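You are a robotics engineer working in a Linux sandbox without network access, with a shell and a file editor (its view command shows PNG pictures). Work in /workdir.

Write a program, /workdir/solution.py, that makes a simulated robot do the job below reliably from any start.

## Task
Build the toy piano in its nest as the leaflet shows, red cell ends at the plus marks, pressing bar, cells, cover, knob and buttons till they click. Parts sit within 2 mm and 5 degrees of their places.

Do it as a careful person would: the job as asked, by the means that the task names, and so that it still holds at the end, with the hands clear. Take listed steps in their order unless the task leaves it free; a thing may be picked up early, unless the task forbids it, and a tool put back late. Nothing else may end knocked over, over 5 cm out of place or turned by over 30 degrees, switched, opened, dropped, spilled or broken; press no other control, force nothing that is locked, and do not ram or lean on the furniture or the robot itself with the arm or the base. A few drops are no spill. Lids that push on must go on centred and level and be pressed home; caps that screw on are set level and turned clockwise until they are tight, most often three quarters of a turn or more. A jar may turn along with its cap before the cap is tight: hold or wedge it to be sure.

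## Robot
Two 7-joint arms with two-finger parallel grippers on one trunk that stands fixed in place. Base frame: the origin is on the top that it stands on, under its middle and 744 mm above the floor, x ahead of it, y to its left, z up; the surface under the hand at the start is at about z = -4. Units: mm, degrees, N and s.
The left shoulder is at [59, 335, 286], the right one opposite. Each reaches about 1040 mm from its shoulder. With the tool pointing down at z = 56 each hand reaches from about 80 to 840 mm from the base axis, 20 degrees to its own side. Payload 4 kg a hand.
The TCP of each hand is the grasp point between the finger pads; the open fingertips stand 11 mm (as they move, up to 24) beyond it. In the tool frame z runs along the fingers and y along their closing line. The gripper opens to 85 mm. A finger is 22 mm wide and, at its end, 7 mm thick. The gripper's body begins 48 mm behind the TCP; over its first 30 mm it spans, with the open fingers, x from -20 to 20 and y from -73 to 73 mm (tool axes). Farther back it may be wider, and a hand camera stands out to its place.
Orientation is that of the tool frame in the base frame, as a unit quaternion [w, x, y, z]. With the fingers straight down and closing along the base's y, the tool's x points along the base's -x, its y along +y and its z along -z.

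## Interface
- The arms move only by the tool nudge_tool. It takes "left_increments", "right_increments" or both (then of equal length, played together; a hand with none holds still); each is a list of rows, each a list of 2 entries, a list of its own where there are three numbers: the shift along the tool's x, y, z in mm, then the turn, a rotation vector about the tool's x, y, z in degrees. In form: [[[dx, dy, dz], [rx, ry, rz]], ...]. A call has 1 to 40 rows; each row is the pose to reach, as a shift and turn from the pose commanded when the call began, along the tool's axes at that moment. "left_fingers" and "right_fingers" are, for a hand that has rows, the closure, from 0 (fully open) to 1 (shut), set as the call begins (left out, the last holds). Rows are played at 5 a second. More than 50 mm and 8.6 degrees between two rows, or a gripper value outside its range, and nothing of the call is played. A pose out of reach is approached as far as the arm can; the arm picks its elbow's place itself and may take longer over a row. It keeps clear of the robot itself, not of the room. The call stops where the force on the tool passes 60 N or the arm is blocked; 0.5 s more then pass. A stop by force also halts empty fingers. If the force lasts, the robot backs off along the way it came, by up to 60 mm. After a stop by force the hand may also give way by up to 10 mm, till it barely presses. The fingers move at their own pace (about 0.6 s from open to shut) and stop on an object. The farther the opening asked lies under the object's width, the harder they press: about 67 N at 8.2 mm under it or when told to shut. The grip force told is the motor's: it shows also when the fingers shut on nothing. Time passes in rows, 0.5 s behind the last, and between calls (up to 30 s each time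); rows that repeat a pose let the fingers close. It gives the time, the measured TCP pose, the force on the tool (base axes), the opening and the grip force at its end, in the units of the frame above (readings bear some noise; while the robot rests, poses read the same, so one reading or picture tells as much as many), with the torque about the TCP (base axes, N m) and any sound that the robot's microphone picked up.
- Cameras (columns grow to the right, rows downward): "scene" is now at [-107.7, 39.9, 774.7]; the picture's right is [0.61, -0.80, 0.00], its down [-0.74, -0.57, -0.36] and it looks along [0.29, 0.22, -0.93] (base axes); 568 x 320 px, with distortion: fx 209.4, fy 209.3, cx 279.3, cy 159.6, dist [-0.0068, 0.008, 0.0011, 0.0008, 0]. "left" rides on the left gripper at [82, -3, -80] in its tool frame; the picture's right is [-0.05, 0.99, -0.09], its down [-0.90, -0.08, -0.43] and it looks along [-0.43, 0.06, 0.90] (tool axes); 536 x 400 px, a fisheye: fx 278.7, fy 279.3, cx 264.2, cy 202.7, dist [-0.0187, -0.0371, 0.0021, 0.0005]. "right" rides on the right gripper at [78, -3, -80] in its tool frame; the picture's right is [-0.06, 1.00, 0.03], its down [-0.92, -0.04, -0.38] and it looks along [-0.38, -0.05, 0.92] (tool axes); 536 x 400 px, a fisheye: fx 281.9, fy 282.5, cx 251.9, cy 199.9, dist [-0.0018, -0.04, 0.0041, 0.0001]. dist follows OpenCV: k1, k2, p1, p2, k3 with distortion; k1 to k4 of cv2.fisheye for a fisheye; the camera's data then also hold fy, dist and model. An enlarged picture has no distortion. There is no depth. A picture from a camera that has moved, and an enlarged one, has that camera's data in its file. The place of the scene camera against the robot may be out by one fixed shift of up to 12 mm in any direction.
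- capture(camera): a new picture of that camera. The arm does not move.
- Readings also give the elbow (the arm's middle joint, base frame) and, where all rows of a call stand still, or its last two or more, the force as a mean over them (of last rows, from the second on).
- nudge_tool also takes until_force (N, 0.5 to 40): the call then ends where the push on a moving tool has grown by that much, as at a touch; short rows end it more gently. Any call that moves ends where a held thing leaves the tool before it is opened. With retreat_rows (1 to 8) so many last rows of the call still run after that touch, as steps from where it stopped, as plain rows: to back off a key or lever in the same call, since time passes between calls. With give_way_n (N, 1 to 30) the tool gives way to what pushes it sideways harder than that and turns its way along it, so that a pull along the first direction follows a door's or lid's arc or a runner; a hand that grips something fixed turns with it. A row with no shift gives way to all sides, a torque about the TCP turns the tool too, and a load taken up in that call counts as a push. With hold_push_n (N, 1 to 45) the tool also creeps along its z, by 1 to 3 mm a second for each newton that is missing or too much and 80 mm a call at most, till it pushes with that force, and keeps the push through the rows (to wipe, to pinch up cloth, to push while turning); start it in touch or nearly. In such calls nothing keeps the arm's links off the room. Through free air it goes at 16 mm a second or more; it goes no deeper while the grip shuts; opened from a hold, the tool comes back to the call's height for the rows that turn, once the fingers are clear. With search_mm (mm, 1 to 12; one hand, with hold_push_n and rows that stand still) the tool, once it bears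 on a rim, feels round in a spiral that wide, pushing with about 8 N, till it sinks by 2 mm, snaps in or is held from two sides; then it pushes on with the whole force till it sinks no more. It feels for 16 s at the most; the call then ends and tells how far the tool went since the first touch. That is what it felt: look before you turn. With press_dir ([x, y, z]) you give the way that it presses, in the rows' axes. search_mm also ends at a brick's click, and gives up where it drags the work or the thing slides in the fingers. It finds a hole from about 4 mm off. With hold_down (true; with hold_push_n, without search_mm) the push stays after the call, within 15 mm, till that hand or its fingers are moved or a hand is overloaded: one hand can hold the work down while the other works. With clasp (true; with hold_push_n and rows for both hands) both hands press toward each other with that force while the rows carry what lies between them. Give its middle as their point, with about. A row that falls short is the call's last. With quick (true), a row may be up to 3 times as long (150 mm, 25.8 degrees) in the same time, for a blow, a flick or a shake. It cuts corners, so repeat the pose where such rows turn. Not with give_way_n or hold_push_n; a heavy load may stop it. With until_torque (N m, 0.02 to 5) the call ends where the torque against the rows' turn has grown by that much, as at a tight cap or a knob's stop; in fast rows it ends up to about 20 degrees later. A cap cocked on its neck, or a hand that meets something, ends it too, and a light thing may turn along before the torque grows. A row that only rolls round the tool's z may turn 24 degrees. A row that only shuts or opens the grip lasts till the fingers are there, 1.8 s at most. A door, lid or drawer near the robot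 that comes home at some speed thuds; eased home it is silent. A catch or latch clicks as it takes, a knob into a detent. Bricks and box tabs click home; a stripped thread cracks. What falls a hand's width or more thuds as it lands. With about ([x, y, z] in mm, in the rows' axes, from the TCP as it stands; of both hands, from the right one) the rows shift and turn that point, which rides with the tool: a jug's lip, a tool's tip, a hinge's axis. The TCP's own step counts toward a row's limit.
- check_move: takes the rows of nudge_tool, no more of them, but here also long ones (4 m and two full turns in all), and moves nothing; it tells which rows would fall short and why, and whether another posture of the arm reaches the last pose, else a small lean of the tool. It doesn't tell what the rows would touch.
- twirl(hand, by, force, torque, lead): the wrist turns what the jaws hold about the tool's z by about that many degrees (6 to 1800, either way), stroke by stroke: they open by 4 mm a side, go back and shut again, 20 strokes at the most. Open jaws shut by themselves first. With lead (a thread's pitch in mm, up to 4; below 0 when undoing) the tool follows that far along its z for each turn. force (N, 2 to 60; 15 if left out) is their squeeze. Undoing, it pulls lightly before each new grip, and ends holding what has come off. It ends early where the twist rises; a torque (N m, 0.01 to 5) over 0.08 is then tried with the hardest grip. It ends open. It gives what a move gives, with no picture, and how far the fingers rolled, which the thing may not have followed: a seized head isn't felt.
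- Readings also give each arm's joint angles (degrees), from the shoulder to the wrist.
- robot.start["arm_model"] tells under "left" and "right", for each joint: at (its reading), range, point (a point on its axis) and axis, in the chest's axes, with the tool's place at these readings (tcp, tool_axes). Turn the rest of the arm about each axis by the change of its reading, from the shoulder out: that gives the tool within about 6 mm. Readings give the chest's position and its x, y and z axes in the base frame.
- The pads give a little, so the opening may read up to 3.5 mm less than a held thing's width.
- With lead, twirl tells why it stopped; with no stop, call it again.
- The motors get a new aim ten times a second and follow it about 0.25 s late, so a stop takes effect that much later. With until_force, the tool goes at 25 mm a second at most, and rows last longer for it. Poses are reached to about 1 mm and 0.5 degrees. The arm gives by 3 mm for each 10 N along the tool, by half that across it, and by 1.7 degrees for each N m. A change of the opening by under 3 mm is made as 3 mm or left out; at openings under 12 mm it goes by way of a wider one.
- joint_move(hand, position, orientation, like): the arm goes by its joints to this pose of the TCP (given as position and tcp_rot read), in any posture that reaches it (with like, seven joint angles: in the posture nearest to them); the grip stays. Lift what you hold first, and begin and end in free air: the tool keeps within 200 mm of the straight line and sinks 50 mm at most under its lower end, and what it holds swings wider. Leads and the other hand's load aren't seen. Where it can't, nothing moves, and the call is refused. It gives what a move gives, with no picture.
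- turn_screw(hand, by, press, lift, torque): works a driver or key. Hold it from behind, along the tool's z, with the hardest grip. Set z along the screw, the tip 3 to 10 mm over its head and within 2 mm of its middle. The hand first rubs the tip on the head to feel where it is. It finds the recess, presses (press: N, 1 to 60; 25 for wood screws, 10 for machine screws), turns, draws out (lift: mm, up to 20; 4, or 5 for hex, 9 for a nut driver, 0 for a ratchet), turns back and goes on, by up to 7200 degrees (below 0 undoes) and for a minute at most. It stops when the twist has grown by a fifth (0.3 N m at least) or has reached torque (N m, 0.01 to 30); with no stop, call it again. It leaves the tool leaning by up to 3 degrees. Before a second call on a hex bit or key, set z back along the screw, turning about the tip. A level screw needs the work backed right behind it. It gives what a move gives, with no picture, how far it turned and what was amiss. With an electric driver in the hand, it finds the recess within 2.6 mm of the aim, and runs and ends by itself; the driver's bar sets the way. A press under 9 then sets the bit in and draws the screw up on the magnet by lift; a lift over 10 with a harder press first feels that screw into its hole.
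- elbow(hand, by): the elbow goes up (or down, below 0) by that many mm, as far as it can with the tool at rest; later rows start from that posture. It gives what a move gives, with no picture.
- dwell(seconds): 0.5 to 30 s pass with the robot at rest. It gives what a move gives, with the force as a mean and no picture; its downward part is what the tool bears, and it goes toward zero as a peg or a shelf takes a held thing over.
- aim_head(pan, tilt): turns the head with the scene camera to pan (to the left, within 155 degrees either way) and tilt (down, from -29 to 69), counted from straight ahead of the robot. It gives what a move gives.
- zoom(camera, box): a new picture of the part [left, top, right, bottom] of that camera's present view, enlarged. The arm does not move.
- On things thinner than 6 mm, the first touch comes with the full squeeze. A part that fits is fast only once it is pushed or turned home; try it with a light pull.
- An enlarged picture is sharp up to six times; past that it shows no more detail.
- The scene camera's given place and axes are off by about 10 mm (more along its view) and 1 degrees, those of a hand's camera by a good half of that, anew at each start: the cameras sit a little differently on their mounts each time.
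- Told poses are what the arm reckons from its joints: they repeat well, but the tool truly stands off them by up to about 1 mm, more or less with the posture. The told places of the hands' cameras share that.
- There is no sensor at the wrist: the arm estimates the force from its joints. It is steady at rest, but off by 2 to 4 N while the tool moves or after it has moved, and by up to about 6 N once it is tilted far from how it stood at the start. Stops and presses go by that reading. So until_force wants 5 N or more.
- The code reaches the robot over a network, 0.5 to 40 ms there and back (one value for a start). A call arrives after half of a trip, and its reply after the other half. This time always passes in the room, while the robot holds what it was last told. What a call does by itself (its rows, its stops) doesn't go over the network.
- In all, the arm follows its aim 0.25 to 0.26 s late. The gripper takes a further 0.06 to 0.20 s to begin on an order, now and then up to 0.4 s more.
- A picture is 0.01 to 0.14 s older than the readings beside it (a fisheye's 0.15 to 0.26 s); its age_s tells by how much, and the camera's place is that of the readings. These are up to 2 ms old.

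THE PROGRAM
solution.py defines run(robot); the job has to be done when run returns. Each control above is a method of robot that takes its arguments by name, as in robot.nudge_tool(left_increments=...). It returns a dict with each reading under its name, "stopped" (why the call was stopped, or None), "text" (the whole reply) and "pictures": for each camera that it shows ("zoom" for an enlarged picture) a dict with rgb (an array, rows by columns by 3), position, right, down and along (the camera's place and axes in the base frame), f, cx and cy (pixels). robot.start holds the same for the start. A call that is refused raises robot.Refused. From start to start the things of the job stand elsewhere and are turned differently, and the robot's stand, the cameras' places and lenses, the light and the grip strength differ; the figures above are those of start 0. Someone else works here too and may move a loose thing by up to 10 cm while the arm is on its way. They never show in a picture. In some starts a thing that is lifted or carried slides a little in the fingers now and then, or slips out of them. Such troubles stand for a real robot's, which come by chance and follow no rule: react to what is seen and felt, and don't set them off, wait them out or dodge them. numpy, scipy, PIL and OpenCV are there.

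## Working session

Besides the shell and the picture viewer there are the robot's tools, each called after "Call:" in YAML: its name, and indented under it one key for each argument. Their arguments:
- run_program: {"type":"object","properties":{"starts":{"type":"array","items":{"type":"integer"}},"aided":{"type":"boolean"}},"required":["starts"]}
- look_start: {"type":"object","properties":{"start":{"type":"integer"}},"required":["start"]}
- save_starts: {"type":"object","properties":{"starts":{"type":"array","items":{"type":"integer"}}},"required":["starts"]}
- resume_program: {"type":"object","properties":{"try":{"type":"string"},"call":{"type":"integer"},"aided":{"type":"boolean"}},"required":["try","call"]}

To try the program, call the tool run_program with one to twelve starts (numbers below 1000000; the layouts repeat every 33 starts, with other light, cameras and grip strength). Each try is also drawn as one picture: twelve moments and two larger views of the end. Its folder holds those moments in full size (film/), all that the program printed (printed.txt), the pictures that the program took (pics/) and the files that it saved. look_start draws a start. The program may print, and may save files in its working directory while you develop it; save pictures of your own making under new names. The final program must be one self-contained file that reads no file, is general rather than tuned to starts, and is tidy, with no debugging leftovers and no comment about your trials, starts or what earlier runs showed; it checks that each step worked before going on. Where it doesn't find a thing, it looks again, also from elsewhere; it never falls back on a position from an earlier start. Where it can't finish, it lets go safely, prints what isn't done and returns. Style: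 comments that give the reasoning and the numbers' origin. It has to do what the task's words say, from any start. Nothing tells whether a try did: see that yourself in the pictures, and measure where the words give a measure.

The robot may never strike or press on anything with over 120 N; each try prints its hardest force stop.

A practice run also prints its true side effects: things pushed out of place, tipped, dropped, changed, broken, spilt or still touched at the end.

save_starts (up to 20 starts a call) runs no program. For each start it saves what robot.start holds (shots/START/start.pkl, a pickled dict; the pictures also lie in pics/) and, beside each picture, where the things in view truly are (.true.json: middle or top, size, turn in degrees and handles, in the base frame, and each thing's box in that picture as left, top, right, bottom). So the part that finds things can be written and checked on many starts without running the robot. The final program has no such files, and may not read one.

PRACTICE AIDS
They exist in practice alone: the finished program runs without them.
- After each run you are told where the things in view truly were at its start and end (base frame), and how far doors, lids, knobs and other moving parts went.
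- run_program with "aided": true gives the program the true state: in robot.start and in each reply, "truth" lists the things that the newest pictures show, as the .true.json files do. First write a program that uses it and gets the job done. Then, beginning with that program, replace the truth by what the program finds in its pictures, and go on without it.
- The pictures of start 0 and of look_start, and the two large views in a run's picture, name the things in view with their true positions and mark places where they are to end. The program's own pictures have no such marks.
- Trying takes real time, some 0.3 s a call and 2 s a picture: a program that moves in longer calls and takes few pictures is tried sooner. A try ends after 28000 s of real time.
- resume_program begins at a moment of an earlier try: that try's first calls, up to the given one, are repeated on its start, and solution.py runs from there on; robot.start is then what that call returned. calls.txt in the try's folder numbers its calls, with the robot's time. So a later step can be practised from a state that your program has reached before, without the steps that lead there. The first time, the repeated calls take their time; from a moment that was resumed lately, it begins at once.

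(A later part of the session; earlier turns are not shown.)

```bash
cd /workdir && cat src/d_vision.py src/e_detect.py
```

```text
# ---------------------------------------------------------------------------
# Pictures, and fitting the wire models to their edges.
# ---------------------------------------------------------------------------
def camera_pose(picture):
    T = shift(picture["position"])
    axes = np.column_stack([picture["right"], picture["down"], picture["along"]])
    T[:3, :3] = Rotation.from_matrix(axes).as_matrix()
    return T


def sample(image, uv):
    grid = uv.reshape(uv.shape[0], -1, 2).astype(np.float32)
    values = cv2.remap(image, grid, None, cv2.INTER_LINEAR, borderMode=cv2.BORDER_REPLICATE)
    return values.reshape(uv.shape[:-1] + image.shape[2:])


class View:
    """An enlarged picture (which has no distortion) with its camera's pose and what blocks its sight."""

    def __init__(self, picture, pose, blockers=()):
        self.rgb = picture["rgb"]
        self.f = picture["f"]
        self.centre = np.array([picture["cx"], picture["cy"]])
        self.size = np.array(self.rgb.shape[1::-1])
        self.pose = pose
        self.blockers = list(blockers)
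        self.smooth = cv2.GaussianBlur(self.rgb.astype(np.float32), (0, 0), 0.8)

    @property
    def eye(self):
        return self.pose[:3, 3]

    def carried(self, T):
        view = copy.copy(self)
        view.pose, view.blockers = T @ self.pose, [body.carried(T) for body in self.blockers]
        return view

    @cached_property
    def hsv(self):
        """Hue, saturation and brightness. Table, trays and paper are grey, which gives the colour cast."""
        px = self.smooth[::6, ::6].reshape(-1, 3)
        px = px[(px.min(1) > 45) & (px.max(1) < 245) & (px.min(1) > 0.68 * px.max(1))]
        cast = np.median(px / px.mean(1, keepdims=True), axis=0) if len(px) > 300 else np.float32(1)
        return cv2.cvtColor(self.smooth / cast, cv2.COLOR_RGB2HSV)

    @cached_property
    def open(self):
        """The pixels that no blocker covers."""
        covered = np.zeros(self.rgb.shape[:2], np.uint8)
        for body in self.blockers:
            for corners in body.shape.solids():
                uv, depth = self.project(body.world(corners))
                if depth.min() > 1:
                    cv2.fillConvexPoly(covered, cv2.convexHull(np.rint(uv).astype(np.int32)), 1)
        return covered == 0

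    def chroma(self):
        """From 0 to 1, how surely each pixel is coloured; in the dark, grain alone gives some saturation."""
        return np.clip((self.hsv[..., 1] - 0.15 - 8 / (self.hsv[..., 2] + 1)) / 0.12, 0, 1)

    def tint(self, hue):
        """From 0 to 1, how surely each pixel has that hue. The kit's colours lie at least 23 degrees apart."""
        return np.clip((20 - np.abs(wrap(self.hsv[..., 0] - hue))) / 6, 0, 1) * self.chroma()

    def darkness(self):
        return -np.log(self.hsv[..., 2] + 15)

    def hue_at(self, points):
        x, y = np.clip(np.rint(self.project(points)[0]), 0, self.size - 1).astype(int).T
        h, s, _ = self.hsv[y, x].T
        return float(np.angle(np.sum(s ** 2 * np.exp(1j * np.radians(h))), deg=True))

    def project(self, points):
        q = apply(inv(self.pose), points)
        depth = np.maximum(q[..., 2], 1.0)
        return self.f * q[..., :2] / depth[..., None] + self.centre, depth

    def shows(self, uv, border=3):
        return np.all((uv > border) & (uv < self.size - 1 - border), axis=-1)

    def sees(self, points):
        return self.shows(self.project(points)[0]) & ~self.blocked(points, margin=2)

    def on_level(self, uv, z):
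        """Where the rays of these pixels meet the level z."""
        xy = (np.asarray(uv, float) - self.centre) / self.f
        ray = np.concatenate([xy, np.ones(xy.shape[:-1] + (1,))], axis=-1) @ self.pose[:3, :3].T
        return self.eye + ray * ((z - self.eye[2]) / np.minimum(ray[..., 2:], -0.05))

    def blocked(self, points, others=(), margin=0.7):
        hidden = np.zeros(len(points), bool)
        for body in self.blockers + list(others):
            hidden |= body.shape.hides(body.local(points), body.local(self.eye), margin)
        return hidden


@dataclass
class Edges:
    """The edge points of a body that a view shows, each with the picture's edges across it."""
    view: View
    index: np.ndarray
    points: np.ndarray
    uv: np.ndarray
    normal: np.ndarray
    mm_per_px: np.ndarray
    outline: np.ndarray
    offsets: np.ndarray = None
    strength: np.ndarray = None

    def moved(self, body):
        """How far each point goes along its normal, in pixels, when the body stands so."""
        return np.sum((self.view.project(body.world(self.points))[0] - self.uv) * self.normal, axis=1)


def visible_edges(body, view, others=()):
    eye = body.local(view.eye)
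    points, facing, outline = body.shape.seen_from(eye)
    # A rounded edge is sharp only as an outline; seen face on, its place depends on the light.
    facing &= outline | (body.shape.rows[:, 12] < 0.7)
    uv, depth = view.project(body.world(points))
    index = np.flatnonzero(facing & view.shows(uv) & (depth > 20))
    index = index[~body.shape.hides(points[index], eye)]
    index = index[~view.blocked(body.world(points[index]), others)]
    along = view.project(body.world(points[index] + 0.1 * body.shape.rows[index, 3:6]))[0] - uv[index]
    lengthwise = np.linalg.norm(along, axis=1) * depth[index] / view.f > 0.025
    index, along = index[lengthwise], unit(along[lengthwise])
    return Edges(view, index, points[index], uv[index], along[:, ::-1] * (1, -1), depth[index] / view.f,
                 outline[index])


def find_edges(edges, reach, keep=6):
    """Notes the sharpest colour steps within reach (mm) across each edge point."""
    half = int(np.clip(reach / np.median(edges.mm_per_px), 3, 70)) + 2
    steps = np.arange(-half, half + 1)
    line = edges.uv[:, None] + steps[None, :, None] * edges.normal[:, None]
    along = (edges.normal[:, ::-1] * (1, -1))[:, None]
    profile = sum(sample(edges.view.smooth, line + along * k) for k in (-1.2, 0, 1.2)) / 3
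    slope = np.linalg.norm(profile[:, 2:] - profile[:, :-2], axis=2) / 2
    before, middle, after = slope[:, :-2], slope[:, 1:-1], slope[:, 2:]
    peaks = np.where((middle >= before) & (middle > after), middle, 0)
    where = steps[2:-2] + 0.5 * (before - after) / np.minimum(before - 2 * middle + after, -1e-6) * (peaks > 0)
    best = np.argsort(-peaks, axis=1)[:, :keep]
    edges.offsets = np.take_along_axis(where, best, axis=1)
    # Grain makes steps of about 1 grey level a pixel; from about 4 on, a step is surely an edge.
    peaks = np.take_along_axis(peaks, best, axis=1)
    edges.strength = peaks ** 2 / (peaks ** 2 + 2.5 ** 2) * (0.6 + 0.4 * peaks / (peaks + 10))
    return edges


def nearest_edges(edges, moved, width):
    """For each point, the miss (mm) to its likeliest edge, and that edge's weight."""
    miss = (edges.offsets - moved[:, None]) * edges.mm_per_px[:, None]
    width = np.maximum(width, 0.7 * edges.mm_per_px)[:, None]
    weight = edges.strength * np.exp(-0.5 * (miss / width) ** 2)
    best = np.argmax(weight, axis=1)[:, None]
    return np.take_along_axis(miss, best, 1)[:, 0], np.take_along_axis(weight, best, 1)[:, 0]


def nudged(body, x):
    """The body shifted and turned along its pivot's axes, and scaled."""
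    move = body.pivot @ shift(x[:3]) @ turn(x[3:6]) @ inv(body.pivot)
    return replace(body, pose=body.pose @ move, scale=body.scale + x[6])


def rescaled(body, view, scale):
    """The body at another scale, and so much nearer or farther that it looks the same."""
    return replace(body.carried(shift((body.pose[:3, 3] - view.eye) * (scale / body.scale - 1))), scale=scale)


def fit(body, views, doubt, others=(), search=None, widths=(1.2, 0.6, 0.3, 0.2)):
    """Moves the body until its edges lie on those of the views.

    doubt: how far its x, y, z, three turns and scale may be off (0: not at all).
    search: ranges of the same seven values to be tried out in full beforehand.
    """
    doubt = np.array(doubt, float)
    free = np.flatnonzero(doubt)
    x = np.zeros(7)

    def gather(reach):
        here = nudged(body, x)
        found = [visible_edges(here, view, others) for view in views]
        found = [find_edges(e, reach) for e in found if len(e.index) > 3]
        slopes = [np.column_stack([e.moved(nudged(body, x + 1e-3 * row)) for row in np.eye(7)]) * 1e3
                  for e in found]
        return found, slopes

    if search is not None:
        tries = np.array(list(itertools.product(*[np.atleast_1d(r) for r in search])), np.float32)
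        found, slopes = gather(1.0)
        if found:
            reach = max(np.percentile((np.abs(J) @ np.abs(tries).max(0)) * e.mm_per_px, 90)
                        for e, J in zip(found, slopes))
            x = tries[np.argmax(sum(votes(find_edges(e, reach + 1, 12), J, tries, widths[0] * 0.6)
                                    for e, J in zip(found, slopes)))].astype(float)
    for width in widths:
        found, slopes = gather(2.5 * width)
        if not found:
            return replace(body, score=0.0, count=0)
        J = np.vstack([J * e.mm_per_px[:, None] for e, J in zip(found, slopes)])[:, free]
        # An edge is placed to about a pixel, and neighbouring points err alike: hence 0.3 mm at best.
        noise = np.concatenate([np.hypot(0.3, 1.5 * e.mm_per_px) for e in found])
        begin = x.copy()
        for _ in range(5):
            pairs = [nearest_edges(e, S @ (x - begin), width) for e, S in zip(found, slopes)]
            miss, weight = (np.concatenate(a) for a in zip(*pairs))
            weighted = J.T * (weight / noise ** 2)
            normal = weighted @ J + np.diag(doubt[free] ** -2)
            x[free] += np.linalg.solve(normal, weighted @ miss - x[free] / doubt[free] ** 2)
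    return replace(nudged(body, x), score=float(np.mean(np.minimum(weight / 0.3, 1))), count=len(weight))


def votes(edges, slopes, tries, width):
    """For each small move to be tried, how well the edge points would then meet the picture's edges."""
    some = slice(None, None, max(1, len(edges.index) // 250))
    steps = np.arange(-72, 73)
    width = np.maximum(width / edges.mm_per_px[some], 1.0)[:, None, None]
    table = np.max(edges.strength[some, :, None]
                   * np.exp(-0.5 * ((edges.offsets[some, :, None] - steps) / width) ** 2), axis=1)
    total = np.zeros(len(tries))
    for row, slope in zip(table, slopes[some].astype(np.float32)):
        total += row[np.clip(np.rint(tries @ slope).astype(int) + 72, 0, 144)]
    return total


def span(reach, step):
    count = int(round(reach / step))
    return np.arange(-count, count + 1) * step


# ---------------------------------------------------------------------------
# Finding things roughly: their silhouettes are tried on a picture laid out flat.
# ---------------------------------------------------------------------------
class Plan:
    """A view laid out on the level z, north up being +y, within reach of a middle."""

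    def __init__(self, view, z, middle, reach, cell):
        self.view, self.z, self.cell = view, z, cell
        corners = view.on_level(np.array([(0, 0), (1, 0), (0, 1), (1, 1)]) * view.size, z)[:, :2]
        self.origin = np.maximum(corners.min(0), np.asarray(middle[:2]) - reach)
        end = np.maximum(np.minimum(corners.max(0), np.asarray(middle[:2]) + reach), self.origin + 8 * cell)
        x, y = np.meshgrid(*(np.arange(a, b, cell) for a, b in zip(self.origin, end)))
        self.uv = view.project(np.dstack([x, y, np.full_like(x, z)]))[0]
        self.valid = view.shows(self.uv, 1)

    def lay(self, image):
        return sample(image, self.uv)

    def sources(self, likeness, soft):
        """The divergence of the likeness's gradient, clipped so that every clear edge counts alike.

        Its sum over a silhouette is the length of outline along which likeness falls outward.
        """
        image = cv2.GaussianBlur(self.lay(likeness.astype(np.float32)), (0, 0), 0.9)
        gy, gx = np.gradient(image)
        weight = self.valid / (np.hypot(gx, gy) + soft)
        return -(np.gradient(gx * weight, axis=1) + np.gradient(gy * weight, axis=0)).astype(np.float32)


def stencil(plan, body, solids, half):
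    """The body's silhouette on the plan, in a square around the body's origin."""
    fine = np.zeros((4 * (2 * half + 1),) * 2, np.uint8)
    eye = plan.view.eye
    for corners in solids:
        p = body.world(corners)
        shadow = eye[:2] + (p - eye)[:, :2] * (plan.z - eye[2]) / (p[:, 2:] - eye[2])
        px = ((shadow - body.pose[:2, 3]) / plan.cell + half + 0.5) * 4 - 0.5
        cv2.fillConvexPoly(fine, cv2.convexHull(np.rint(px).astype(np.int32)), 255)
    return cv2.resize(fine, None, fx=0.25, fy=0.25, interpolation=cv2.INTER_AREA).astype(np.float32) / 255


def match_outline(plan, layers, body, reach, yaws, count=1):
    """The best places within reach of the body's for its silhouette, each scored from 0 to 1.

    layers: for each of its colours, the sources of that colour and the solids that have it.
    """
    half = int((np.linalg.norm(body.shape.corners(), axis=1).max() * body.scale + 15) / plan.cell)
    wide = half + int(reach / plan.cell)
    at = np.rint((body.pose[:2, 3] - plan.origin) / plan.cell)
    cut = np.float32([[1, 0, wide - at[0]], [0, 1, wide - at[1]]])
    windows = [cv2.warpAffine(sources, cut, (2 * wide + 1,) * 2) for sources, _ in layers]
    best = best_yaw = -1.0
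    for yaw in yaws:
        turned = replace(body, pose=flat(*body.pose[:3, 3], yaw - yaw_of(body.pose)) @ shift(-body.pose[:3, 3]) @ body.pose)
        masks = [stencil(plan, turned, solids, half) for _, solids in layers]
        score = (sum(cv2.matchTemplate(window, mask, cv2.TM_CCORR) for window, mask in zip(windows, masks))
                 / sum(np.hypot(*np.gradient(mask)).sum() for mask in masks))
        best, best_yaw = np.maximum(best, score), np.where(score > best, yaw, best_yaw)
    found = []
    for _ in range(count):
        _, score, _, peak = cv2.minMaxLoc(best)
        x, y = plan.origin + (at + peak - (wide - half)) * plan.cell
        move = flat(x, y, body.pose[2, 3], best_yaw[peak[::-1]] - yaw_of(body.pose)) @ shift(-body.pose[:3, 3])
        found.append(replace(body.carried(move), score=score))
        cv2.circle(best, peak, int(20 / plan.cell), -1.0, -1)
    return found
```

```bash
cd /workdir && cat src/f_arm.py
```

```text
# ---------------------------------------------------------------------------
# The arms: what they reach, what they must keep clear of, and how they move and look.
# ---------------------------------------------------------------------------
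WIDE = 85.2                     # the opening read with the fingers fully open
DOWN = np.diag([1.0, -1, -1, 1])


class Setback(Exception):
    """A step did not work out; the text says what was seen or felt."""


def hand_pose(heading, tilt):
    """The tool with its camera toward the heading and the fingers leaning that way by tilt."""
    return turn(Z * heading) @ turn(Y * -tilt) @ DOWN


def zyz(R):
    return np.degrees([np.arctan2(R[1, 2], R[0, 2]), np.arccos(np.clip(R[2, 2], -1, 1)),
                       np.arctan2(R[2, 1], -R[2, 0])])


def straight(A, B, step):
    """Poses from A (left out) to B, at most step mm and a sixth of that in degrees apart."""
    distance, angle = gap(A, B)
    count = int(max(distance, angle * 6) / step) + 1
    return [blend(A, B, (i + 1) / count) for i in range(count)]


class Rig:
    """The robot with its newest readings."""

    def __init__(self, robot):
        self.robot = robot
        self.readings = dict(robot.start)

    def call(self, name, **arguments):
        try:
            reply = getattr(self.robot, name)(**arguments)
        except self.robot.Refused as refusal:
            raise Setback(f"{name} was refused: {refusal}") from None
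        self.readings.update(reply)
        return reply


@dataclass
class Room:
    """The table's height, the middle of the leaflet's foot, and the robot's own columns (x, y, radius)."""
    table: float
    leaflet: np.ndarray
    columns: list
    tallest: float = 50.0       # the cover with its handle, while it lies on the table

    def clearance(self, balls):
        """The least gap between these balls (x, y, z, radius) and what stands up from the table."""
        x, y, z = apply(inv(self.leaflet), balls[:, :3]).T
        # The sheet is 420 mm wide, stands 265 high and leans back by 30 degrees against the wall;
        # another kit's leaflet stands in line with it on the right.
        beside = np.minimum(np.abs(x) - 212, 520 - x)
        gaps = [np.maximum.reduce([beside, z - 275, 0.5 * z - 0.866 * y]), 170 - y]
        gaps += [np.hypot(balls[:, 0] - a, balls[:, 1] - b) - r for a, b, r in self.columns]
        return float(np.min(np.array(gaps) - balls[:, 3]))


class Arm:
    def __init__(self, rig, side):
        self.rig, self.side = rig, side
        self.sign = 1 if side == "left" else -1
        model = rig.readings["arm_model"][side]
        points = np.vstack([model["point"], model["tcp"]]) + rig.readings["chest position"]
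        self.shoulder = np.append(points[0, :2], points[1, 2])
        self.upper, self.fore, self.hand = np.linalg.norm(points[3::2] - points[1:-1:2], axis=1)
        self.lens = rig.readings["pictures"][side]
        self.told_mount = inv(self.pose) @ camera_pose(self.lens)
        self.correction = np.eye(4)     # from the camera's told pose to its true one
        self.load = None                # the held part, in the tool frame
        self.held_at = 0.0              # the opening read when it was taken
        self.room = self.other = None
        self.parked = False

    def read(self, name):
        return np.array(self.rig.readings[f"{self.side}_{name}"], float)

    @property
    def pose(self):
        T = shift(self.read("position"))
        T[:3, :3] = Rotation.from_quat(np.roll(self.read("tcp_rot"), -1)).as_matrix()
        return T

    @property
    def opening(self):
        return float(np.clip(self.read("opening"), 0, WIDE))

    @property
    def mount(self):
        return self.told_mount @ self.correction

    # Reach ---------------------------------------------------------------
    def wrist(self, T):
        return T[:3, 3] - self.hand * T[:3, 2] - self.shoulder

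    def bend(self, T):
        squares = np.sum(self.wrist(T) ** 2) - self.upper ** 2 - self.fore ** 2
        return np.degrees(np.arccos(np.clip(squares / (2 * self.upper * self.fore), -1, 1)))

    def joints_for(self, T, swivel):
        """Shoulder and wrist are ball joints, so the elbow's swivel from straight up fixes all seven angles."""
        line, bend = unit(self.wrist(T)), self.bend(T)
        out = turn(line * swivel)[:3, :3] @ unit(Z - line * line[2])
        upper = unit(line * (self.upper + self.fore * np.cos(np.radians(bend)))
                     + out * self.fore * np.sin(np.radians(bend)))
        hinge = np.cross(out, line)
        frame = np.column_stack([np.cross(hinge, upper), hinge, upper])
        first = zyz(frame)
        if abs(first[2]) > 90:
            first = first * (1, -1, 1) + (180, 0, 180)
        last = zyz((frame @ turn(Y * bend)[:3, :3]).T @ T[:3, :3]) + (0, 0, 180)
        return wrap(np.r_[first * (-self.sign, 1, self.sign), bend, last * (self.sign, 1, self.sign)])

    def posture(self, T):
        """Joint angles a few degrees inside their ranges, and how strained they are; None if out of reach."""
        bend = self.bend(T)
        if 20 < bend < 142.5:
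            for swivel in (0, 10, -10, 20, -20, 32, -32):
                q = self.joints_for(T, swivel)
                if abs(q[4]) < 125 and 15 < q[5] < 112 and abs(q[6]) < 168:
                    return q, abs(swivel) + max(0, bend - 137) * 3 + max(0, 38 - bend)
        return None

    def balls(self, T, opening=None, load=None):
        """Balls (x, y, z, radius) that fill the fingers, palm, camera and wrist, and mark a load's corners."""
        opening = self.opening if opening is None else opening
        tip = fingertip(opening)
        rows = [(0, g * y, z, r) for g in (-1, 1) for y, z, r in (
            (opening / 2 + 3, tip - 12, 12), (opening / 2 + 20, tip - 62, 22), (43 + opening / 10, -68, 22))]
        rows += [(0, 0, z, 48) for z in (-100, -170, -240, -310)] + [(80, 0, -90, 30)]
        if load is not None:
            rows += [(*p, 0) for p in load.world(load.shape.corners())]
        rows = np.array(rows, float)
        rows[:, :3] = apply(T, rows[:, :3])
        return rows

    # Paths ---------------------------------------------------------------
    def chart(self, T, roll):
        """A pose as the wrist's bearing and radius, the height, the tool's lean, and its spin.

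        Straight lines in these values stay within reach and wind the last joint (now at roll) the right way.
        """
        wrist = self.wrist(T)
        bearing = np.degrees(np.arctan2(wrist[1], wrist[0]))
        local = turn(Z * -bearing) @ T
        lean = unit(np.cross(-Z, local[:3, 2])) * (180 - tilt_of(local))
        near = -self.sign * roll
        spin = near + wrap(yaw_of(turn(-lean) @ local) - near)
        return np.array([bearing, np.hypot(*wrist[:2]), T[2, 3], lean[0], lean[1], spin])

    def charted(self, values):
        bearing, radius, height, lean_x, lean_y, spin = values
        swing = turn(Z * bearing)
        T = swing @ turn((lean_x, lean_y, 0)) @ hand_pose(spin, 0)
        T[:3, 3] = self.shoulder + swing[:3, 0] * radius + self.hand * T[:3, 2]
        T[2, 3] = height
        return T

    def sweep(self, a, b):
        coarse = [self.charted(a + (b - a) * t) for t in np.linspace(0, 1, 7)]
        # A row may be 50 mm and 8.6 degrees long.
        count = int(6 * max(max(d / 44, angle / 7.8) for d, angle in map(gap, coarse, coarse[1:]))) + 1
        return [self.charted(a + (b - a) * (i + 1) / count) for i in range(count)]

    def aloft(self, T):
        """The pose, raised if need be till hand and load pass over all that lies on the table."""
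        balls = self.balls(T, load=self.load)
        return shift(Z * max(0, self.room.table + self.room.tallest + 14 - np.min(balls[:, 2] - balls[:, 3]))) @ T

    def route(self, A, B, roll):
        """The sweep from A to B, with a step aside at either end where it would graze something."""
        def room_for(poses):
            if not all(15 < self.bend(T) < 144.5 for T in poses):
                return -1e3
            return self.room.clearance(np.vstack([self.balls(T, load=self.load) for T in poses]))

        def asides(T):
            forward, outward = -self.room.leaflet[:3, 1], unit((T[:3, 3] - self.shoulder) * (1, 1, 0))
            return [0 * Z, forward * 60, outward * 70, X * 80, forward * 130, outward * 150, forward * 60 + Z * 150]

        wanted = min(12, room_for([A]) - 1, room_for([B]) - 1)
        tried = []
        for a, b in sorted(itertools.product(asides(A), asides(B)), key=lambda ab: np.linalg.norm(ab, axis=1).sum()):
            first, last = shift(a) @ A, shift(b) @ B
            poses = (straight(A, first, 35) + self.sweep(self.chart(first, self.read("joint angles")[6]),
                                                         self.chart(last, roll)) + straight(last, B, 35))
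            tried.append((room_for(poses), poses))
            if tried[-1][0] >= wanted:
                break
        room, poses = max(tried, key=lambda pair: pair[0])
        if room < min(wanted, -5):
            raise Setback(f"the {self.side} hand has no free way")
        return poses

    # Moves ---------------------------------------------------------------
    def play(self, poses, opening=None, **options):
        """Rows count from the pose commanded, so going by the measured one also takes out what it lacked."""
        back = inv(self.pose)
        options[f"{self.side}_increments"] = [[(back @ T)[:3, 3].tolist(), rotvec(back @ T).tolist()] for T in poses]
        if opening is not None:
            options[f"{self.side}_fingers"] = float(np.clip(1 - opening / WIDE, 0, 1))
        reply = self.rig.call("nudge_tool", **options)
        if self.load is not None and self.opening < self.held_at - 3:
            raise Setback("it slipped out of the fingers")
        return reply

    def grip(self, opening):
        self.play([self.pose] * 3, opening)

    def move(self, T, step=25, opening=None, **options):
        """A straight move. The repeated last row lets the arm come to rest before a picture, which is 0.26 s old."""
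        return self.play(straight(self.pose, T, step) + [T], opening, **options)

    def settle(self, T, within=0.25):
        for _ in range(4):
            distance, angle = gap(self.pose, T)
            if distance < within and angle < 0.7 * within:
                break
            self.move(T, 10)

    def travel(self, T, opening=None):
        """Goes to that pose, or as near above it as is clear of things, with the other arm out of the way."""
        self.other.park()
        self.parked = False
        self.fly(T, opening)

    def fly(self, T, opening=None):
        here, A, B = self.pose, self.aloft(self.pose), self.aloft(T)
        if self.posture(B) is None:
            raise Setback(f"out of the {self.side} hand's reach")
        joints = self.posture(B)[0]
        poses = straight(here, A, 25) + self.route(A, B, joints[6]) + [B]
        # At 22 rows a call, its whole turn stays under 180 degrees.
        for part in np.array_split(np.array(poses), (len(poses) + 21) // 22):
            reply = self.play(list(part), opening)
            if reply["stopped"] or not self.near(part[-1]):
                break
        # The arm lets its elbow drift, and may wind its shoulder up to the stops that way.
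        wound = np.abs(self.read("joint angles")[[0, 2, 4]]) > (155, 125, 150)
        if not self.near(B) or wound.any():
            if np.linalg.norm(self.read("ft_force")) > 20:
                raise Setback(f"the {self.side} hand met something on its way")
            self.change_posture(B)

    def near(self, T, within=5):
        distance, angle = gap(self.pose, T)
        return distance < within and angle < 0.4 * within

    def change_posture(self, T):
        """Goes by the joints where rows fall short; from higher up, since the tool may then sink by 50 mm."""
        high = shift(Z * 60) @ T
        joints = (self.posture(high) or self.posture(T))[0]
        self.move(shift(Z * 60) @ self.aloft(self.pose))
        quaternion = np.roll(Rotation.from_matrix(T[:3, :3]).as_quat(), 1)
        self.rig.call("joint_move", hand=self.side, position=high[:3, 3].tolist(),
                      orientation=quaternion.tolist(), like=joints.tolist())
        self.move(T)
        if not self.near(T):
            raise Setback(f"the {self.side} hand fell short")

    def park(self):
        """Folds the arm away to its own side, above the height of the leaflets."""
        if not self.parked:
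            spin = self.chart(self.pose, self.read("joint angles")[6])[5]
            self.fly(self.charted([self.sign * 70, 320, 310, 0, 0, np.clip(spin, -140, 140)]))
            self.parked = True

    # Pictures ------------------------------------------------------------
    def outlooks(self, point, distance, tilts=(0, 15, 30, 45)):
        """Poses within reach from which the camera has that point ahead, in the clear beside the fingers."""
        ahead = np.array([-np.sin(np.radians(12)), 0, np.cos(np.radians(12))])
        found = []
        for heading, tilt in itertools.product(range(0, 360, 20), tilts):
            T = shift(point) @ hand_pose(heading, tilt) @ shift(-self.mount[:3, 3] - ahead * distance)
            posture = self.posture(T)
            if posture and posture[1] < 12 and self.room.clearance(self.balls(T, WIDE)) > 25:
                found.append(T)
        return found

    def effort(self, T):
        """About how many rows the way there takes."""
        now = self.chart(self.pose, self.read("joint angles")[6])
        then = self.chart(T, self.joints_for(T, 0)[6])
        distance, angle = gap(self.pose, T)
        return max(distance / 44, angle / 7.8, abs(then[5] - now[5]) / 10) + 20 * self.parked

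    def look(self, points):
        """An enlarged picture that holds these points, as far as the camera sees them."""
        lens = self.lens
        q = apply(inv(self.pose @ self.mount), points)
        angle = np.minimum(np.arctan2(np.hypot(q[:, 0], q[:, 1]), q[:, 2]), 0.85)
        radius = angle * np.polyval(np.append(lens["dist"][::-1], 1), angle ** 2) * lens["f"]
        uv = unit(q[:, :2]) * radius[:, None] + (lens["cx"], lens["cy"])
        size = np.array(lens["rgb"].shape[1::-1])
        lo, hi = np.clip(uv.min(0), 0, size), np.clip(uv.max(0), 0, size)
        # Enlarged pictures are square, and gain nothing past six times.
        half = np.clip(np.max(hi - lo) / 2, 45, size[1] / 2)
        middle = np.clip((lo + hi) / 2, half, size - half)
        box = [int(v) for v in np.r_[middle - half, middle + half]]
        picture = self.rig.call("zoom", camera=self.side, box=box)["pictures"]["zoom"]
        told = camera_pose(picture)
        return View(picture, told @ self.correction, [Body(gripper_shape(self.opening), told @ inv(self.told_mount))])


def around(point, reach):
    return np.asarray(point, float) + reach * np.array([X, -X, Y, -Y])
```

```bash
cd /workdir && cat src/g_setup.py src/h_kit.py src/i_find.py
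```

```text
# ---------------------------------------------------------------------------
# Setting up: where the base and the leaflet are, and how the hand cameras truly sit.
# ---------------------------------------------------------------------------
def blueness(view):
    r, g, b = view.smooth.transpose(2, 0, 1)
    return np.clip((b - r) / (b + r + 10) * 10 - 1, 0, 1) * (g > r)


def base_outline(view, guess, reach, yaws, scales):
    """The base by its blue silhouette."""
    block = Shape()
    block.box((-128, -99, 0), (128, 75, 16), edges=False)
    plan = Plan(view, guess[2, 3] + 12, guess[:3, 3], reach + 200, 2 + reach / 400)
    layers = [(plan.sources(blueness(view), 0.08), block.solids())]
    return max((match_outline(plan, layers, Body(block, guess, scale), reach, yaws)[0] for scale in scales),
               key=lambda body: body.score)


def base_from_head(rig):
    """Good to some 25 mm. The player's side faces the robot, so the base's x points about along -y."""
    picture = rig.robot.start["pictures"]["scene"]
    for pan in (0, 45, -45, None):
        base = base_outline(View(picture, camera_pose(picture)), flat(350, 0, 6, 0), 560, span(44, 2) - 90, (0.95, 1.03))
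        if base.score > 0.3:
            return base
        if pan is not None:
            rig.call("aim_head", pan=pan, tilt=62)
            picture = rig.call("capture", camera="scene")["pictures"]["scene"]
    raise Setback("the base is nowhere to be seen")


def base_from_hand(view, guess):
    """The base in one picture. Its size stands in for its distance, which only a second place can tell apart."""
    rough = base_outline(view, guess, 60, yaw_of(guess) + span(9, 1.5), 1 + span(0.15, 0.025))
    return fit(replace(rough, shape=base_shape()), [view], (5, 5, 0, 1, 1, 2, 0.03), widths=(1.5, 1, 0.6, 0.3, 0.2),
               search=(span(4, 1), span(4, 1), 0, 0, 0, span(1, 0.5), span(0.024, 0.008)))


def solve_mount(arm, base, doubt, sights, pads):
    """The camera's correction, and the level base, that agree best with all that was seen.

    sights: pairs of the camera's told pose and the base in the camera's frame.
    pads: places of the TCP in the camera's frame. The arm's own errors are about 0.3 mm and 0.07 degrees.
    """
    def unpack(x):
        return shift(x[:3]) @ turn(x[3:6]), nudged(base, np.r_[x[6:9], 0, 0, x[9:]])

    def misses(x):
        correction, body = unpack(x)
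        rows = [x / np.r_[10, 10, 10, 1, 1, 1, doubt]]
        for told, seen in sights:
            pose = seen.pose.copy()
            pose[:3, 3] *= body.scale / seen.scale
            miss = inv(body.pose) @ told @ correction @ pose
            rows += [miss[:3, 3] / 0.3, rotvec(miss) / 0.07]
        return np.concatenate(rows + [apply(arm.told_mount @ correction, p) / 0.35 for p in pads])

    return unpack(least_squares(misses, np.zeros(11), loss="soft_l1", f_scale=3).x)


def redness_of_marks(view, base):
    """For each cell's place, how much redder its right mark is than its left: plus is red, minus is white."""
    points = base.world([(x + g * MARK_X + d, MARK_Y, 0) for x in CELL_X for g in (-1, 1) for d in (-2, 0, 2)])
    r, g, _ = sample(view.smooth, view.project(points)[0]).T
    redness = ((r - g) / (r + g + 10)).reshape(3, 2, 3).mean(2)
    return (redness[:, 1] - redness[:, 0]) * view.sees(points).reshape(3, 6).all(1)


def read_leaflet(arms, base):
    """The sheet, and the hues that it shows for the keys, the buttons and the knob, from left to right."""
    room, block = arms[0].room, Shape()
    block.box(on_panel(-128, -100) - on_panel(0, -68), on_panel(128, -36) - on_panel(0, -68), edges=False)
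    frame = room.leaflet @ turn(X * 60)
    point = apply(frame, on_panel(0, 0))
    places = [(arm, T) for arm in arms for T in arm.outlooks(point, 300)]
    for side in (0, 0.6, -0.6, 0):
        def cost(place):
            askew = np.linalg.norm(unit((place[1] @ place[0].mount)[:3, 3] - point) - unit(frame[:3, 2] + side * frame[:3, 0]))
            return 60 * askew + place[0].effort(place[1])

        arm, T = places.pop(int(np.argmin([cost(place) for place in places])))
        with suppress(Setback):
            arm.travel(T, WIDE)
            view = arm.look(around(point, 125))
            level = view.carried(inv(frame))
            # The row of keys is the one solid block of strong colour on the sheet's lower part.
            plan = Plan(level, 0, on_panel(0, -68), 130, 1)
            layers = [(plan.sources(np.clip(view.hsv[..., 1] / 0.15 - 2, 0, 1), 0.08), block.solids())]
            row = max((match_outline(plan, layers, Body(block, shift(on_panel(0, -68)), scale), 60, [0])[0]
                       for scale in 1 + span(0.14, 0.02)), key=lambda body: body.score)
            sheet = Body(leaflet_shape(), shift(row.world(-on_panel(0, -68))), row.scale)
            sheet = fit(sheet, [level], (5, 5, 0, 1, 2, 2, 0.03), widths=(1.5, 1, 0.6, 0.5),
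                        search=(span(6, 1), span(5, 1), 0, 0, 0, span(1.5, 0.5), span(0.04, 0.01))).carried(frame)
            if sheet.score > 0.7:
                sheet = rescaled(sheet, view, sheet.scale * (view.eye[2] - room.table) / (view.eye[2] - sheet.pose[2, 3]))
                spots = [(x, -68) for x in KEY_X] + [(x, -14) for x in SOCKET_X] + [(94, 27)]
                if view.sees(sheet.world([on_panel(*spot) for spot in spots])).all():
                    return sheet, [view.hue_at(sheet.world(around(on_panel(*spot), 1.2))) for spot in spots]
    raise Setback("the leaflet cannot be read")


def calibrate(arm, base, doubt, count):
    """Looks at the base from count places and at the hand's own pads; gives the base and its marks' redness."""
    places = []
    for distance in (250, 300, 360, 430):
        if len(places) < 8:
            places += arm.outlooks(base.world((0, -10, 8)), distance)
    sights, been, redness = [], [], 0
    while places and len(sights) < count and len(been) < count + 3:
        def novelty(T):
            gaps = [gap(T @ arm.mount, U @ arm.mount) for U in been]
            return min([min(d, 200) + min(angle, 110) for d, angle in gaps], default=0) - 3 * arm.effort(T)

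        been.append(places.pop(int(np.argmax([novelty(T) for T in places]))))
        with suppress(Setback):
            arm.travel(been[-1], WIDE)
            view = arm.look(around(base.world((0, -10, 8)), 150))
            seen = base_from_hand(view, base.pose)
            if seen.score > 0.62 and seen.count > 600:
                sights.append((view.pose @ inv(arm.correction), seen.carried(inv(view.pose))))
                redness += redness_of_marks(view, seen)
    if len(sights) < count - 1:
        raise Setback(f"the {arm.side} camera does not make out the base")
    arm.correction, _ = solve_mount(arm, base, doubt, sights, [])
    # Views from above hardly tell how far back along the fingers the camera sits; the pads do.
    pads = []
    for opening in (70, 48, 59, 80):
        if len(pads) < 2:
            arm.grip(opening)
            view = arm.look(around(arm.pose[:3, 3], opening / 2 + 25))
            hand = view.blockers.pop()
            for reach, step, widths in ((12, 1.5, (2, 1)), (3, 0.5, (0.6, 0.3, 0.2))):
                hand = fit(hand, [view], (9, 9, 9, 0, 0, 0, 0), search=[span(reach, step)] * 3 + [0] * 4, widths=widths)
            if hand.score > 0.75:
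                pads.append((inv(view.pose) @ hand.pose)[:3, 3])
    arm.correction, base = solve_mount(arm, base, doubt, sights, pads)
    return replace(base, shape=base_shape()), redness


# ---------------------------------------------------------------------------
# The parts: how each kind is held, and where each one belongs.
# ---------------------------------------------------------------------------
HUES = dict(red=3, orange=26, yellow=50, green=129, teal=181, blue=221, purple=268, pink=332)
ROUND = 15      # a round part counts as looking the same after every turn of so many degrees


@dataclass(eq=False)
class Kind:
    """Lengths are in the part's own frame, at scale 1."""
    name: str
    shape: Shape
    repeat: int             # the turn after which it looks the same
    width: float            # between the pads
    tips: float             # the height down to which the fingertips reach
    top: float              # its height where it is held
    entry: float            # how far above its seat it meets the pins or rims that guide it
    rest: float = 3.0       # about how high above the table its origin waits
    hold_y: float = 0.0     # where it is held
    heading: int = 0        # the way that the held faces run
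    squeeze: float = 9.0    # how far under its width the fingers are told to close
    clicks: bool = False


# The board and the rubber strip are held by their edges, so gently. A key's body has neighbours
# 2 mm away, but the stems are 20 mm apart. The rings around speaker and buttons are 6 mm high.
BOARD = Kind("contact board", board_shape(), 180, 22, -1.5, 1.6, 10.6, rest=13.6, squeeze=3)
STRIP = Kind("dome strip", strip_shape(8), 180, 16, 0.2, 2.8, 9, rest=7, squeeze=3)
KEY = Kind("key", key_shape(), 360, 8.1, 5, 13.75, 14, rest=2, hold_y=-24, heading=90)
BAR = Kind("key bar", bar_shape(), 180, 14, 2, 8, 7.5, rest=13.6, clicks=True)
SPEAKER = Kind("speaker", speaker_shape(), ROUND, 39.6, 6.8, 12, 6, squeeze=5)
CELL = Kind("cell", cell_shape(), 360, 14.3, -3.5, 3.5, 12.3, rest=12, clicks=True)
COVER = Kind("cover", cover_shape(), 360, 8.6, 7.5, 24, 8, rest=22.7, hold_y=9.3, clicks=True)
BUTTON = Kind("button", cap_shape(8.95, 12.85, 6.8, 15.7), ROUND, 17.9, 7, 12.85, 6, rest=4, clicks=True)
KNOB = Kind("knob", cap_shape(12.45, 13.4, 11.1, 15.2), ROUND, 24.9, 5, 13.4, 9, rest=4, clicks=True)


@dataclass(eq=False)
class Part:
    name: str
    kind: Kind
    seat: np.ndarray        # its pose on the base, or on the cover for buttons and knob
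    hue: float = None
    body: Body = None       # where it was last seen
    seated: bool = False


def parts_list(hues, redness):
    """The parts in the leaflet's order, with the colours read from it and the cells turned to the plus marks."""
    def coloured(kind, seats, seen, names):
        _, order = linear_sum_assignment(wrap(np.subtract.outer(seen, [HUES[name] for name in names])) ** 2)
        return [Part(f"{names[i]} {kind.name}", kind, seat, HUES[names[i]]) for i, seat in zip(order, seats)]

    names = list(HUES)
    return [Part(BOARD.name, BOARD, shift(0, -72, 2.05)),
            Part(STRIP.name, STRIP, shift(0, -72, 3.65)),
            *coloured(KEY, [shift(x, 0, 12.8) for x in KEY_X], hues[:8], names),
            Part(BAR.name, BAR, shift(0, 0, 25.6)),
            Part(SPEAKER.name, SPEAKER, shift(-96, 39, 0)),
            *[Part(f"cell {i + 1}", CELL, flat(x, 41, 10.9, 0 if redness[i] > 0 else 180)) for i, x in enumerate(CELL_X)],
            Part(COVER.name, COVER, shift(0, 19, 38.7)),
            *coloured(KNOB, [shift(94, 8, 0)], hues[11:], names),
            *coloured(BUTTON, [shift(x, -33, 0) for x in SOCKET_X], hues[8:11], names)]


# ---------------------------------------------------------------------------
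# Spotting the parts in a picture of the table.
# ---------------------------------------------------------------------------
def colouring(kind, hue):
    """The kind's colours (a hue, "dark" or "light"), each with the solids that have it."""
    solids = kind.shape.solids()
    if kind is CELL:
        red, black = Shape(), Shape()
        red.drum((7.9, 0, 0), 7.13, 16.1, axis=0)
        black.drum((-25.2, 0, 0), 7.13, 33.1, axis=0)
        return [(HUES["red"], red.solids()), ("dark", black.solids())]
    if kind is SPEAKER:
        # Its wall is as grey as the table; only the top is dark.
        return [("dark", [solids[0][16:]])]
    return [({BOARD: 140, STRIP: "dark", BAR: "dark", COVER: "light"}.get(kind, hue), solids)]


def outlines(view, kind, hue, table, scale, middle, reach):
    """Places within reach of the middle where that kind's silhouette fits the colours of the view."""
    level = table + kind.rest
    size = np.ptp(kind.shape.corners(), axis=0)
    plan = Plan(view, level + kind.top / 2, middle, reach + size.max() / 2, 2 if size.max() > 80 else 1.2)
    colours = colouring(kind, hue)
    if isinstance(colours[0][0], str):
        extent = np.array(plan.valid.shape[::-1]) * plan.cell
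        places, leeway, count = [plan.origin + extent / 2], extent.max() / 2, 8
    else:
        patches = (plan.lay(view.tint(colours[0][0])) > 0.5) & plan.valid
        _, _, stats, middles = cv2.connectedComponentsWithStats(patches.astype(np.uint8))
        share = stats[:, cv2.CC_STAT_AREA] * plan.cell ** 2 / (size[0] * size[1])
        places, leeway, count = plan.origin + middles[(share > 0.15) & (share < 3)] * plan.cell, min(0.7 * size.max(), 75), 1
    if len(places) == 0:
        return []
    layers = [(plan.sources(view.darkness() * (1 if colour == "dark" else -1), 0.06) if isinstance(colour, str)
               else plan.sources(view.tint(colour), 0.08), solids) for colour, solids in colours]
    # From one turn to the next, the far end moves by about 4 mm.
    yaws = [0] if kind.repeat == ROUND else np.arange(0, kind.repeat, 500 / size.max())
    found = [body for place in places
             for body in match_outline(plan, layers, Body(kind.shape, shift(*place, level), scale), leeway, yaws, count)]
    return found + [replace(body, pose=body.pose @ flat(0, 2, 0, 180)) for body in found if kind is COVER]


def purity(view, kind, hue, body):
    """From 0 to 1, how far the body's silhouette has the kind's colours and a band around it has not."""
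    px = view.f / view.project(body.middle)[1]
    result = 1.0
    for colour, solids in colouring(kind, hue):
        mask = np.zeros(view.rgb.shape[:2], np.uint8)
        for corners in solids:
            cv2.fillConvexPoly(mask, cv2.convexHull(np.rint(view.project(body.world(corners))[0]).astype(np.int32)), 1)
        depth, distance = (cv2.distanceTransform(m, cv2.DIST_L2, 3) / px for m in (mask, 1 - mask))
        inside, band = (depth > 2) & view.open, (distance > 2.5) & (distance < 5) & view.open
        if inside.sum() < 8 or band.sum() < 8:
            return 0.0
        if isinstance(colour, str):
            shade = view.darkness() * (1 if colour == "dark" else -1)
            result *= np.mean(shade[band] < np.percentile(shade[inside], 30) - 0.1) * np.mean(view.chroma()[inside] < 0.5)
        else:
            tint = view.tint(colour)
            result *= tint[inside].mean() * max(0.0, 1 - 2 * tint[band].mean())
    return float(result)


def best_fit(kind, body, views, doubt, others=(), **options):
    """Like fit; for the limp strip, with the bend that suits it best."""
    if kind is not STRIP:
        return fit(body, views, doubt, others, **options)
    fits = {}
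    for curls in (range(-30, 16, 5), None):
        best = max(fits, key=lambda curl: fits[curl].score, default=0)
        for curl in curls or (best - 2, best - 1, best + 1, best + 2):
            fits[curl] = fit(replace(body, shape=strip_shape(curl)), views, doubt, others, **options)
    return max(fits.values(), key=lambda found: found.score)


def pinned_down(kind, body, view, leeway, others=(), depths=(0,)):
    """The body fitted to one view, from a place good to leeway mm across the line of sight.

    Its distance stays one of the depths tried, and its scale takes up the rest.
    """
    size = np.linalg.norm(np.ptp(kind.shape.corners(), axis=0))
    swing = 0 if kind.repeat == ROUND else min(np.degrees(2 * leeway / size), 9)
    lean = min(600 / size, 10)
    fits = []
    for depth in depths:
        start = replace(body.carried(shift(unit(view.eye - body.middle) * depth)),
                        pivot=shift(kind.shape.corners().mean(0) * body.scale))
        fits.append(fit(start, [view], (5, 5, 0, lean * (kind is not CELL), lean, swing, 0.03), others,
                        search=(span(leeway, 1), span(leeway, 1), 0, 0, 0, np.unique(swing * span(1, 0.25)), 0),
                        widths=(1.2, 0.8, 0.5, 0.3, 0.2)))
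    return max(fits, key=lambda found: found.score)


def spot(view, kind, hue, table, scale, middle, reach):
    """The things in the view that look like that kind in that hue; true ones score 0.4 or more."""
    found = []
    for rough in outlines(view, kind, hue, table, scale, middle, reach):
        if rough.score > 0.25 and view.sees(rough.middle[None])[0]:
            body = pinned_down(kind, rough, view, 3)
            score = body.score * min(rough.score / 0.65, 1) * purity(view, kind, hue, body)
            if score > 0.2:
                found.append(replace(body, score=score, scale=scale, hue=view.hue_at(around(body.middle, 3))))
    return found
```

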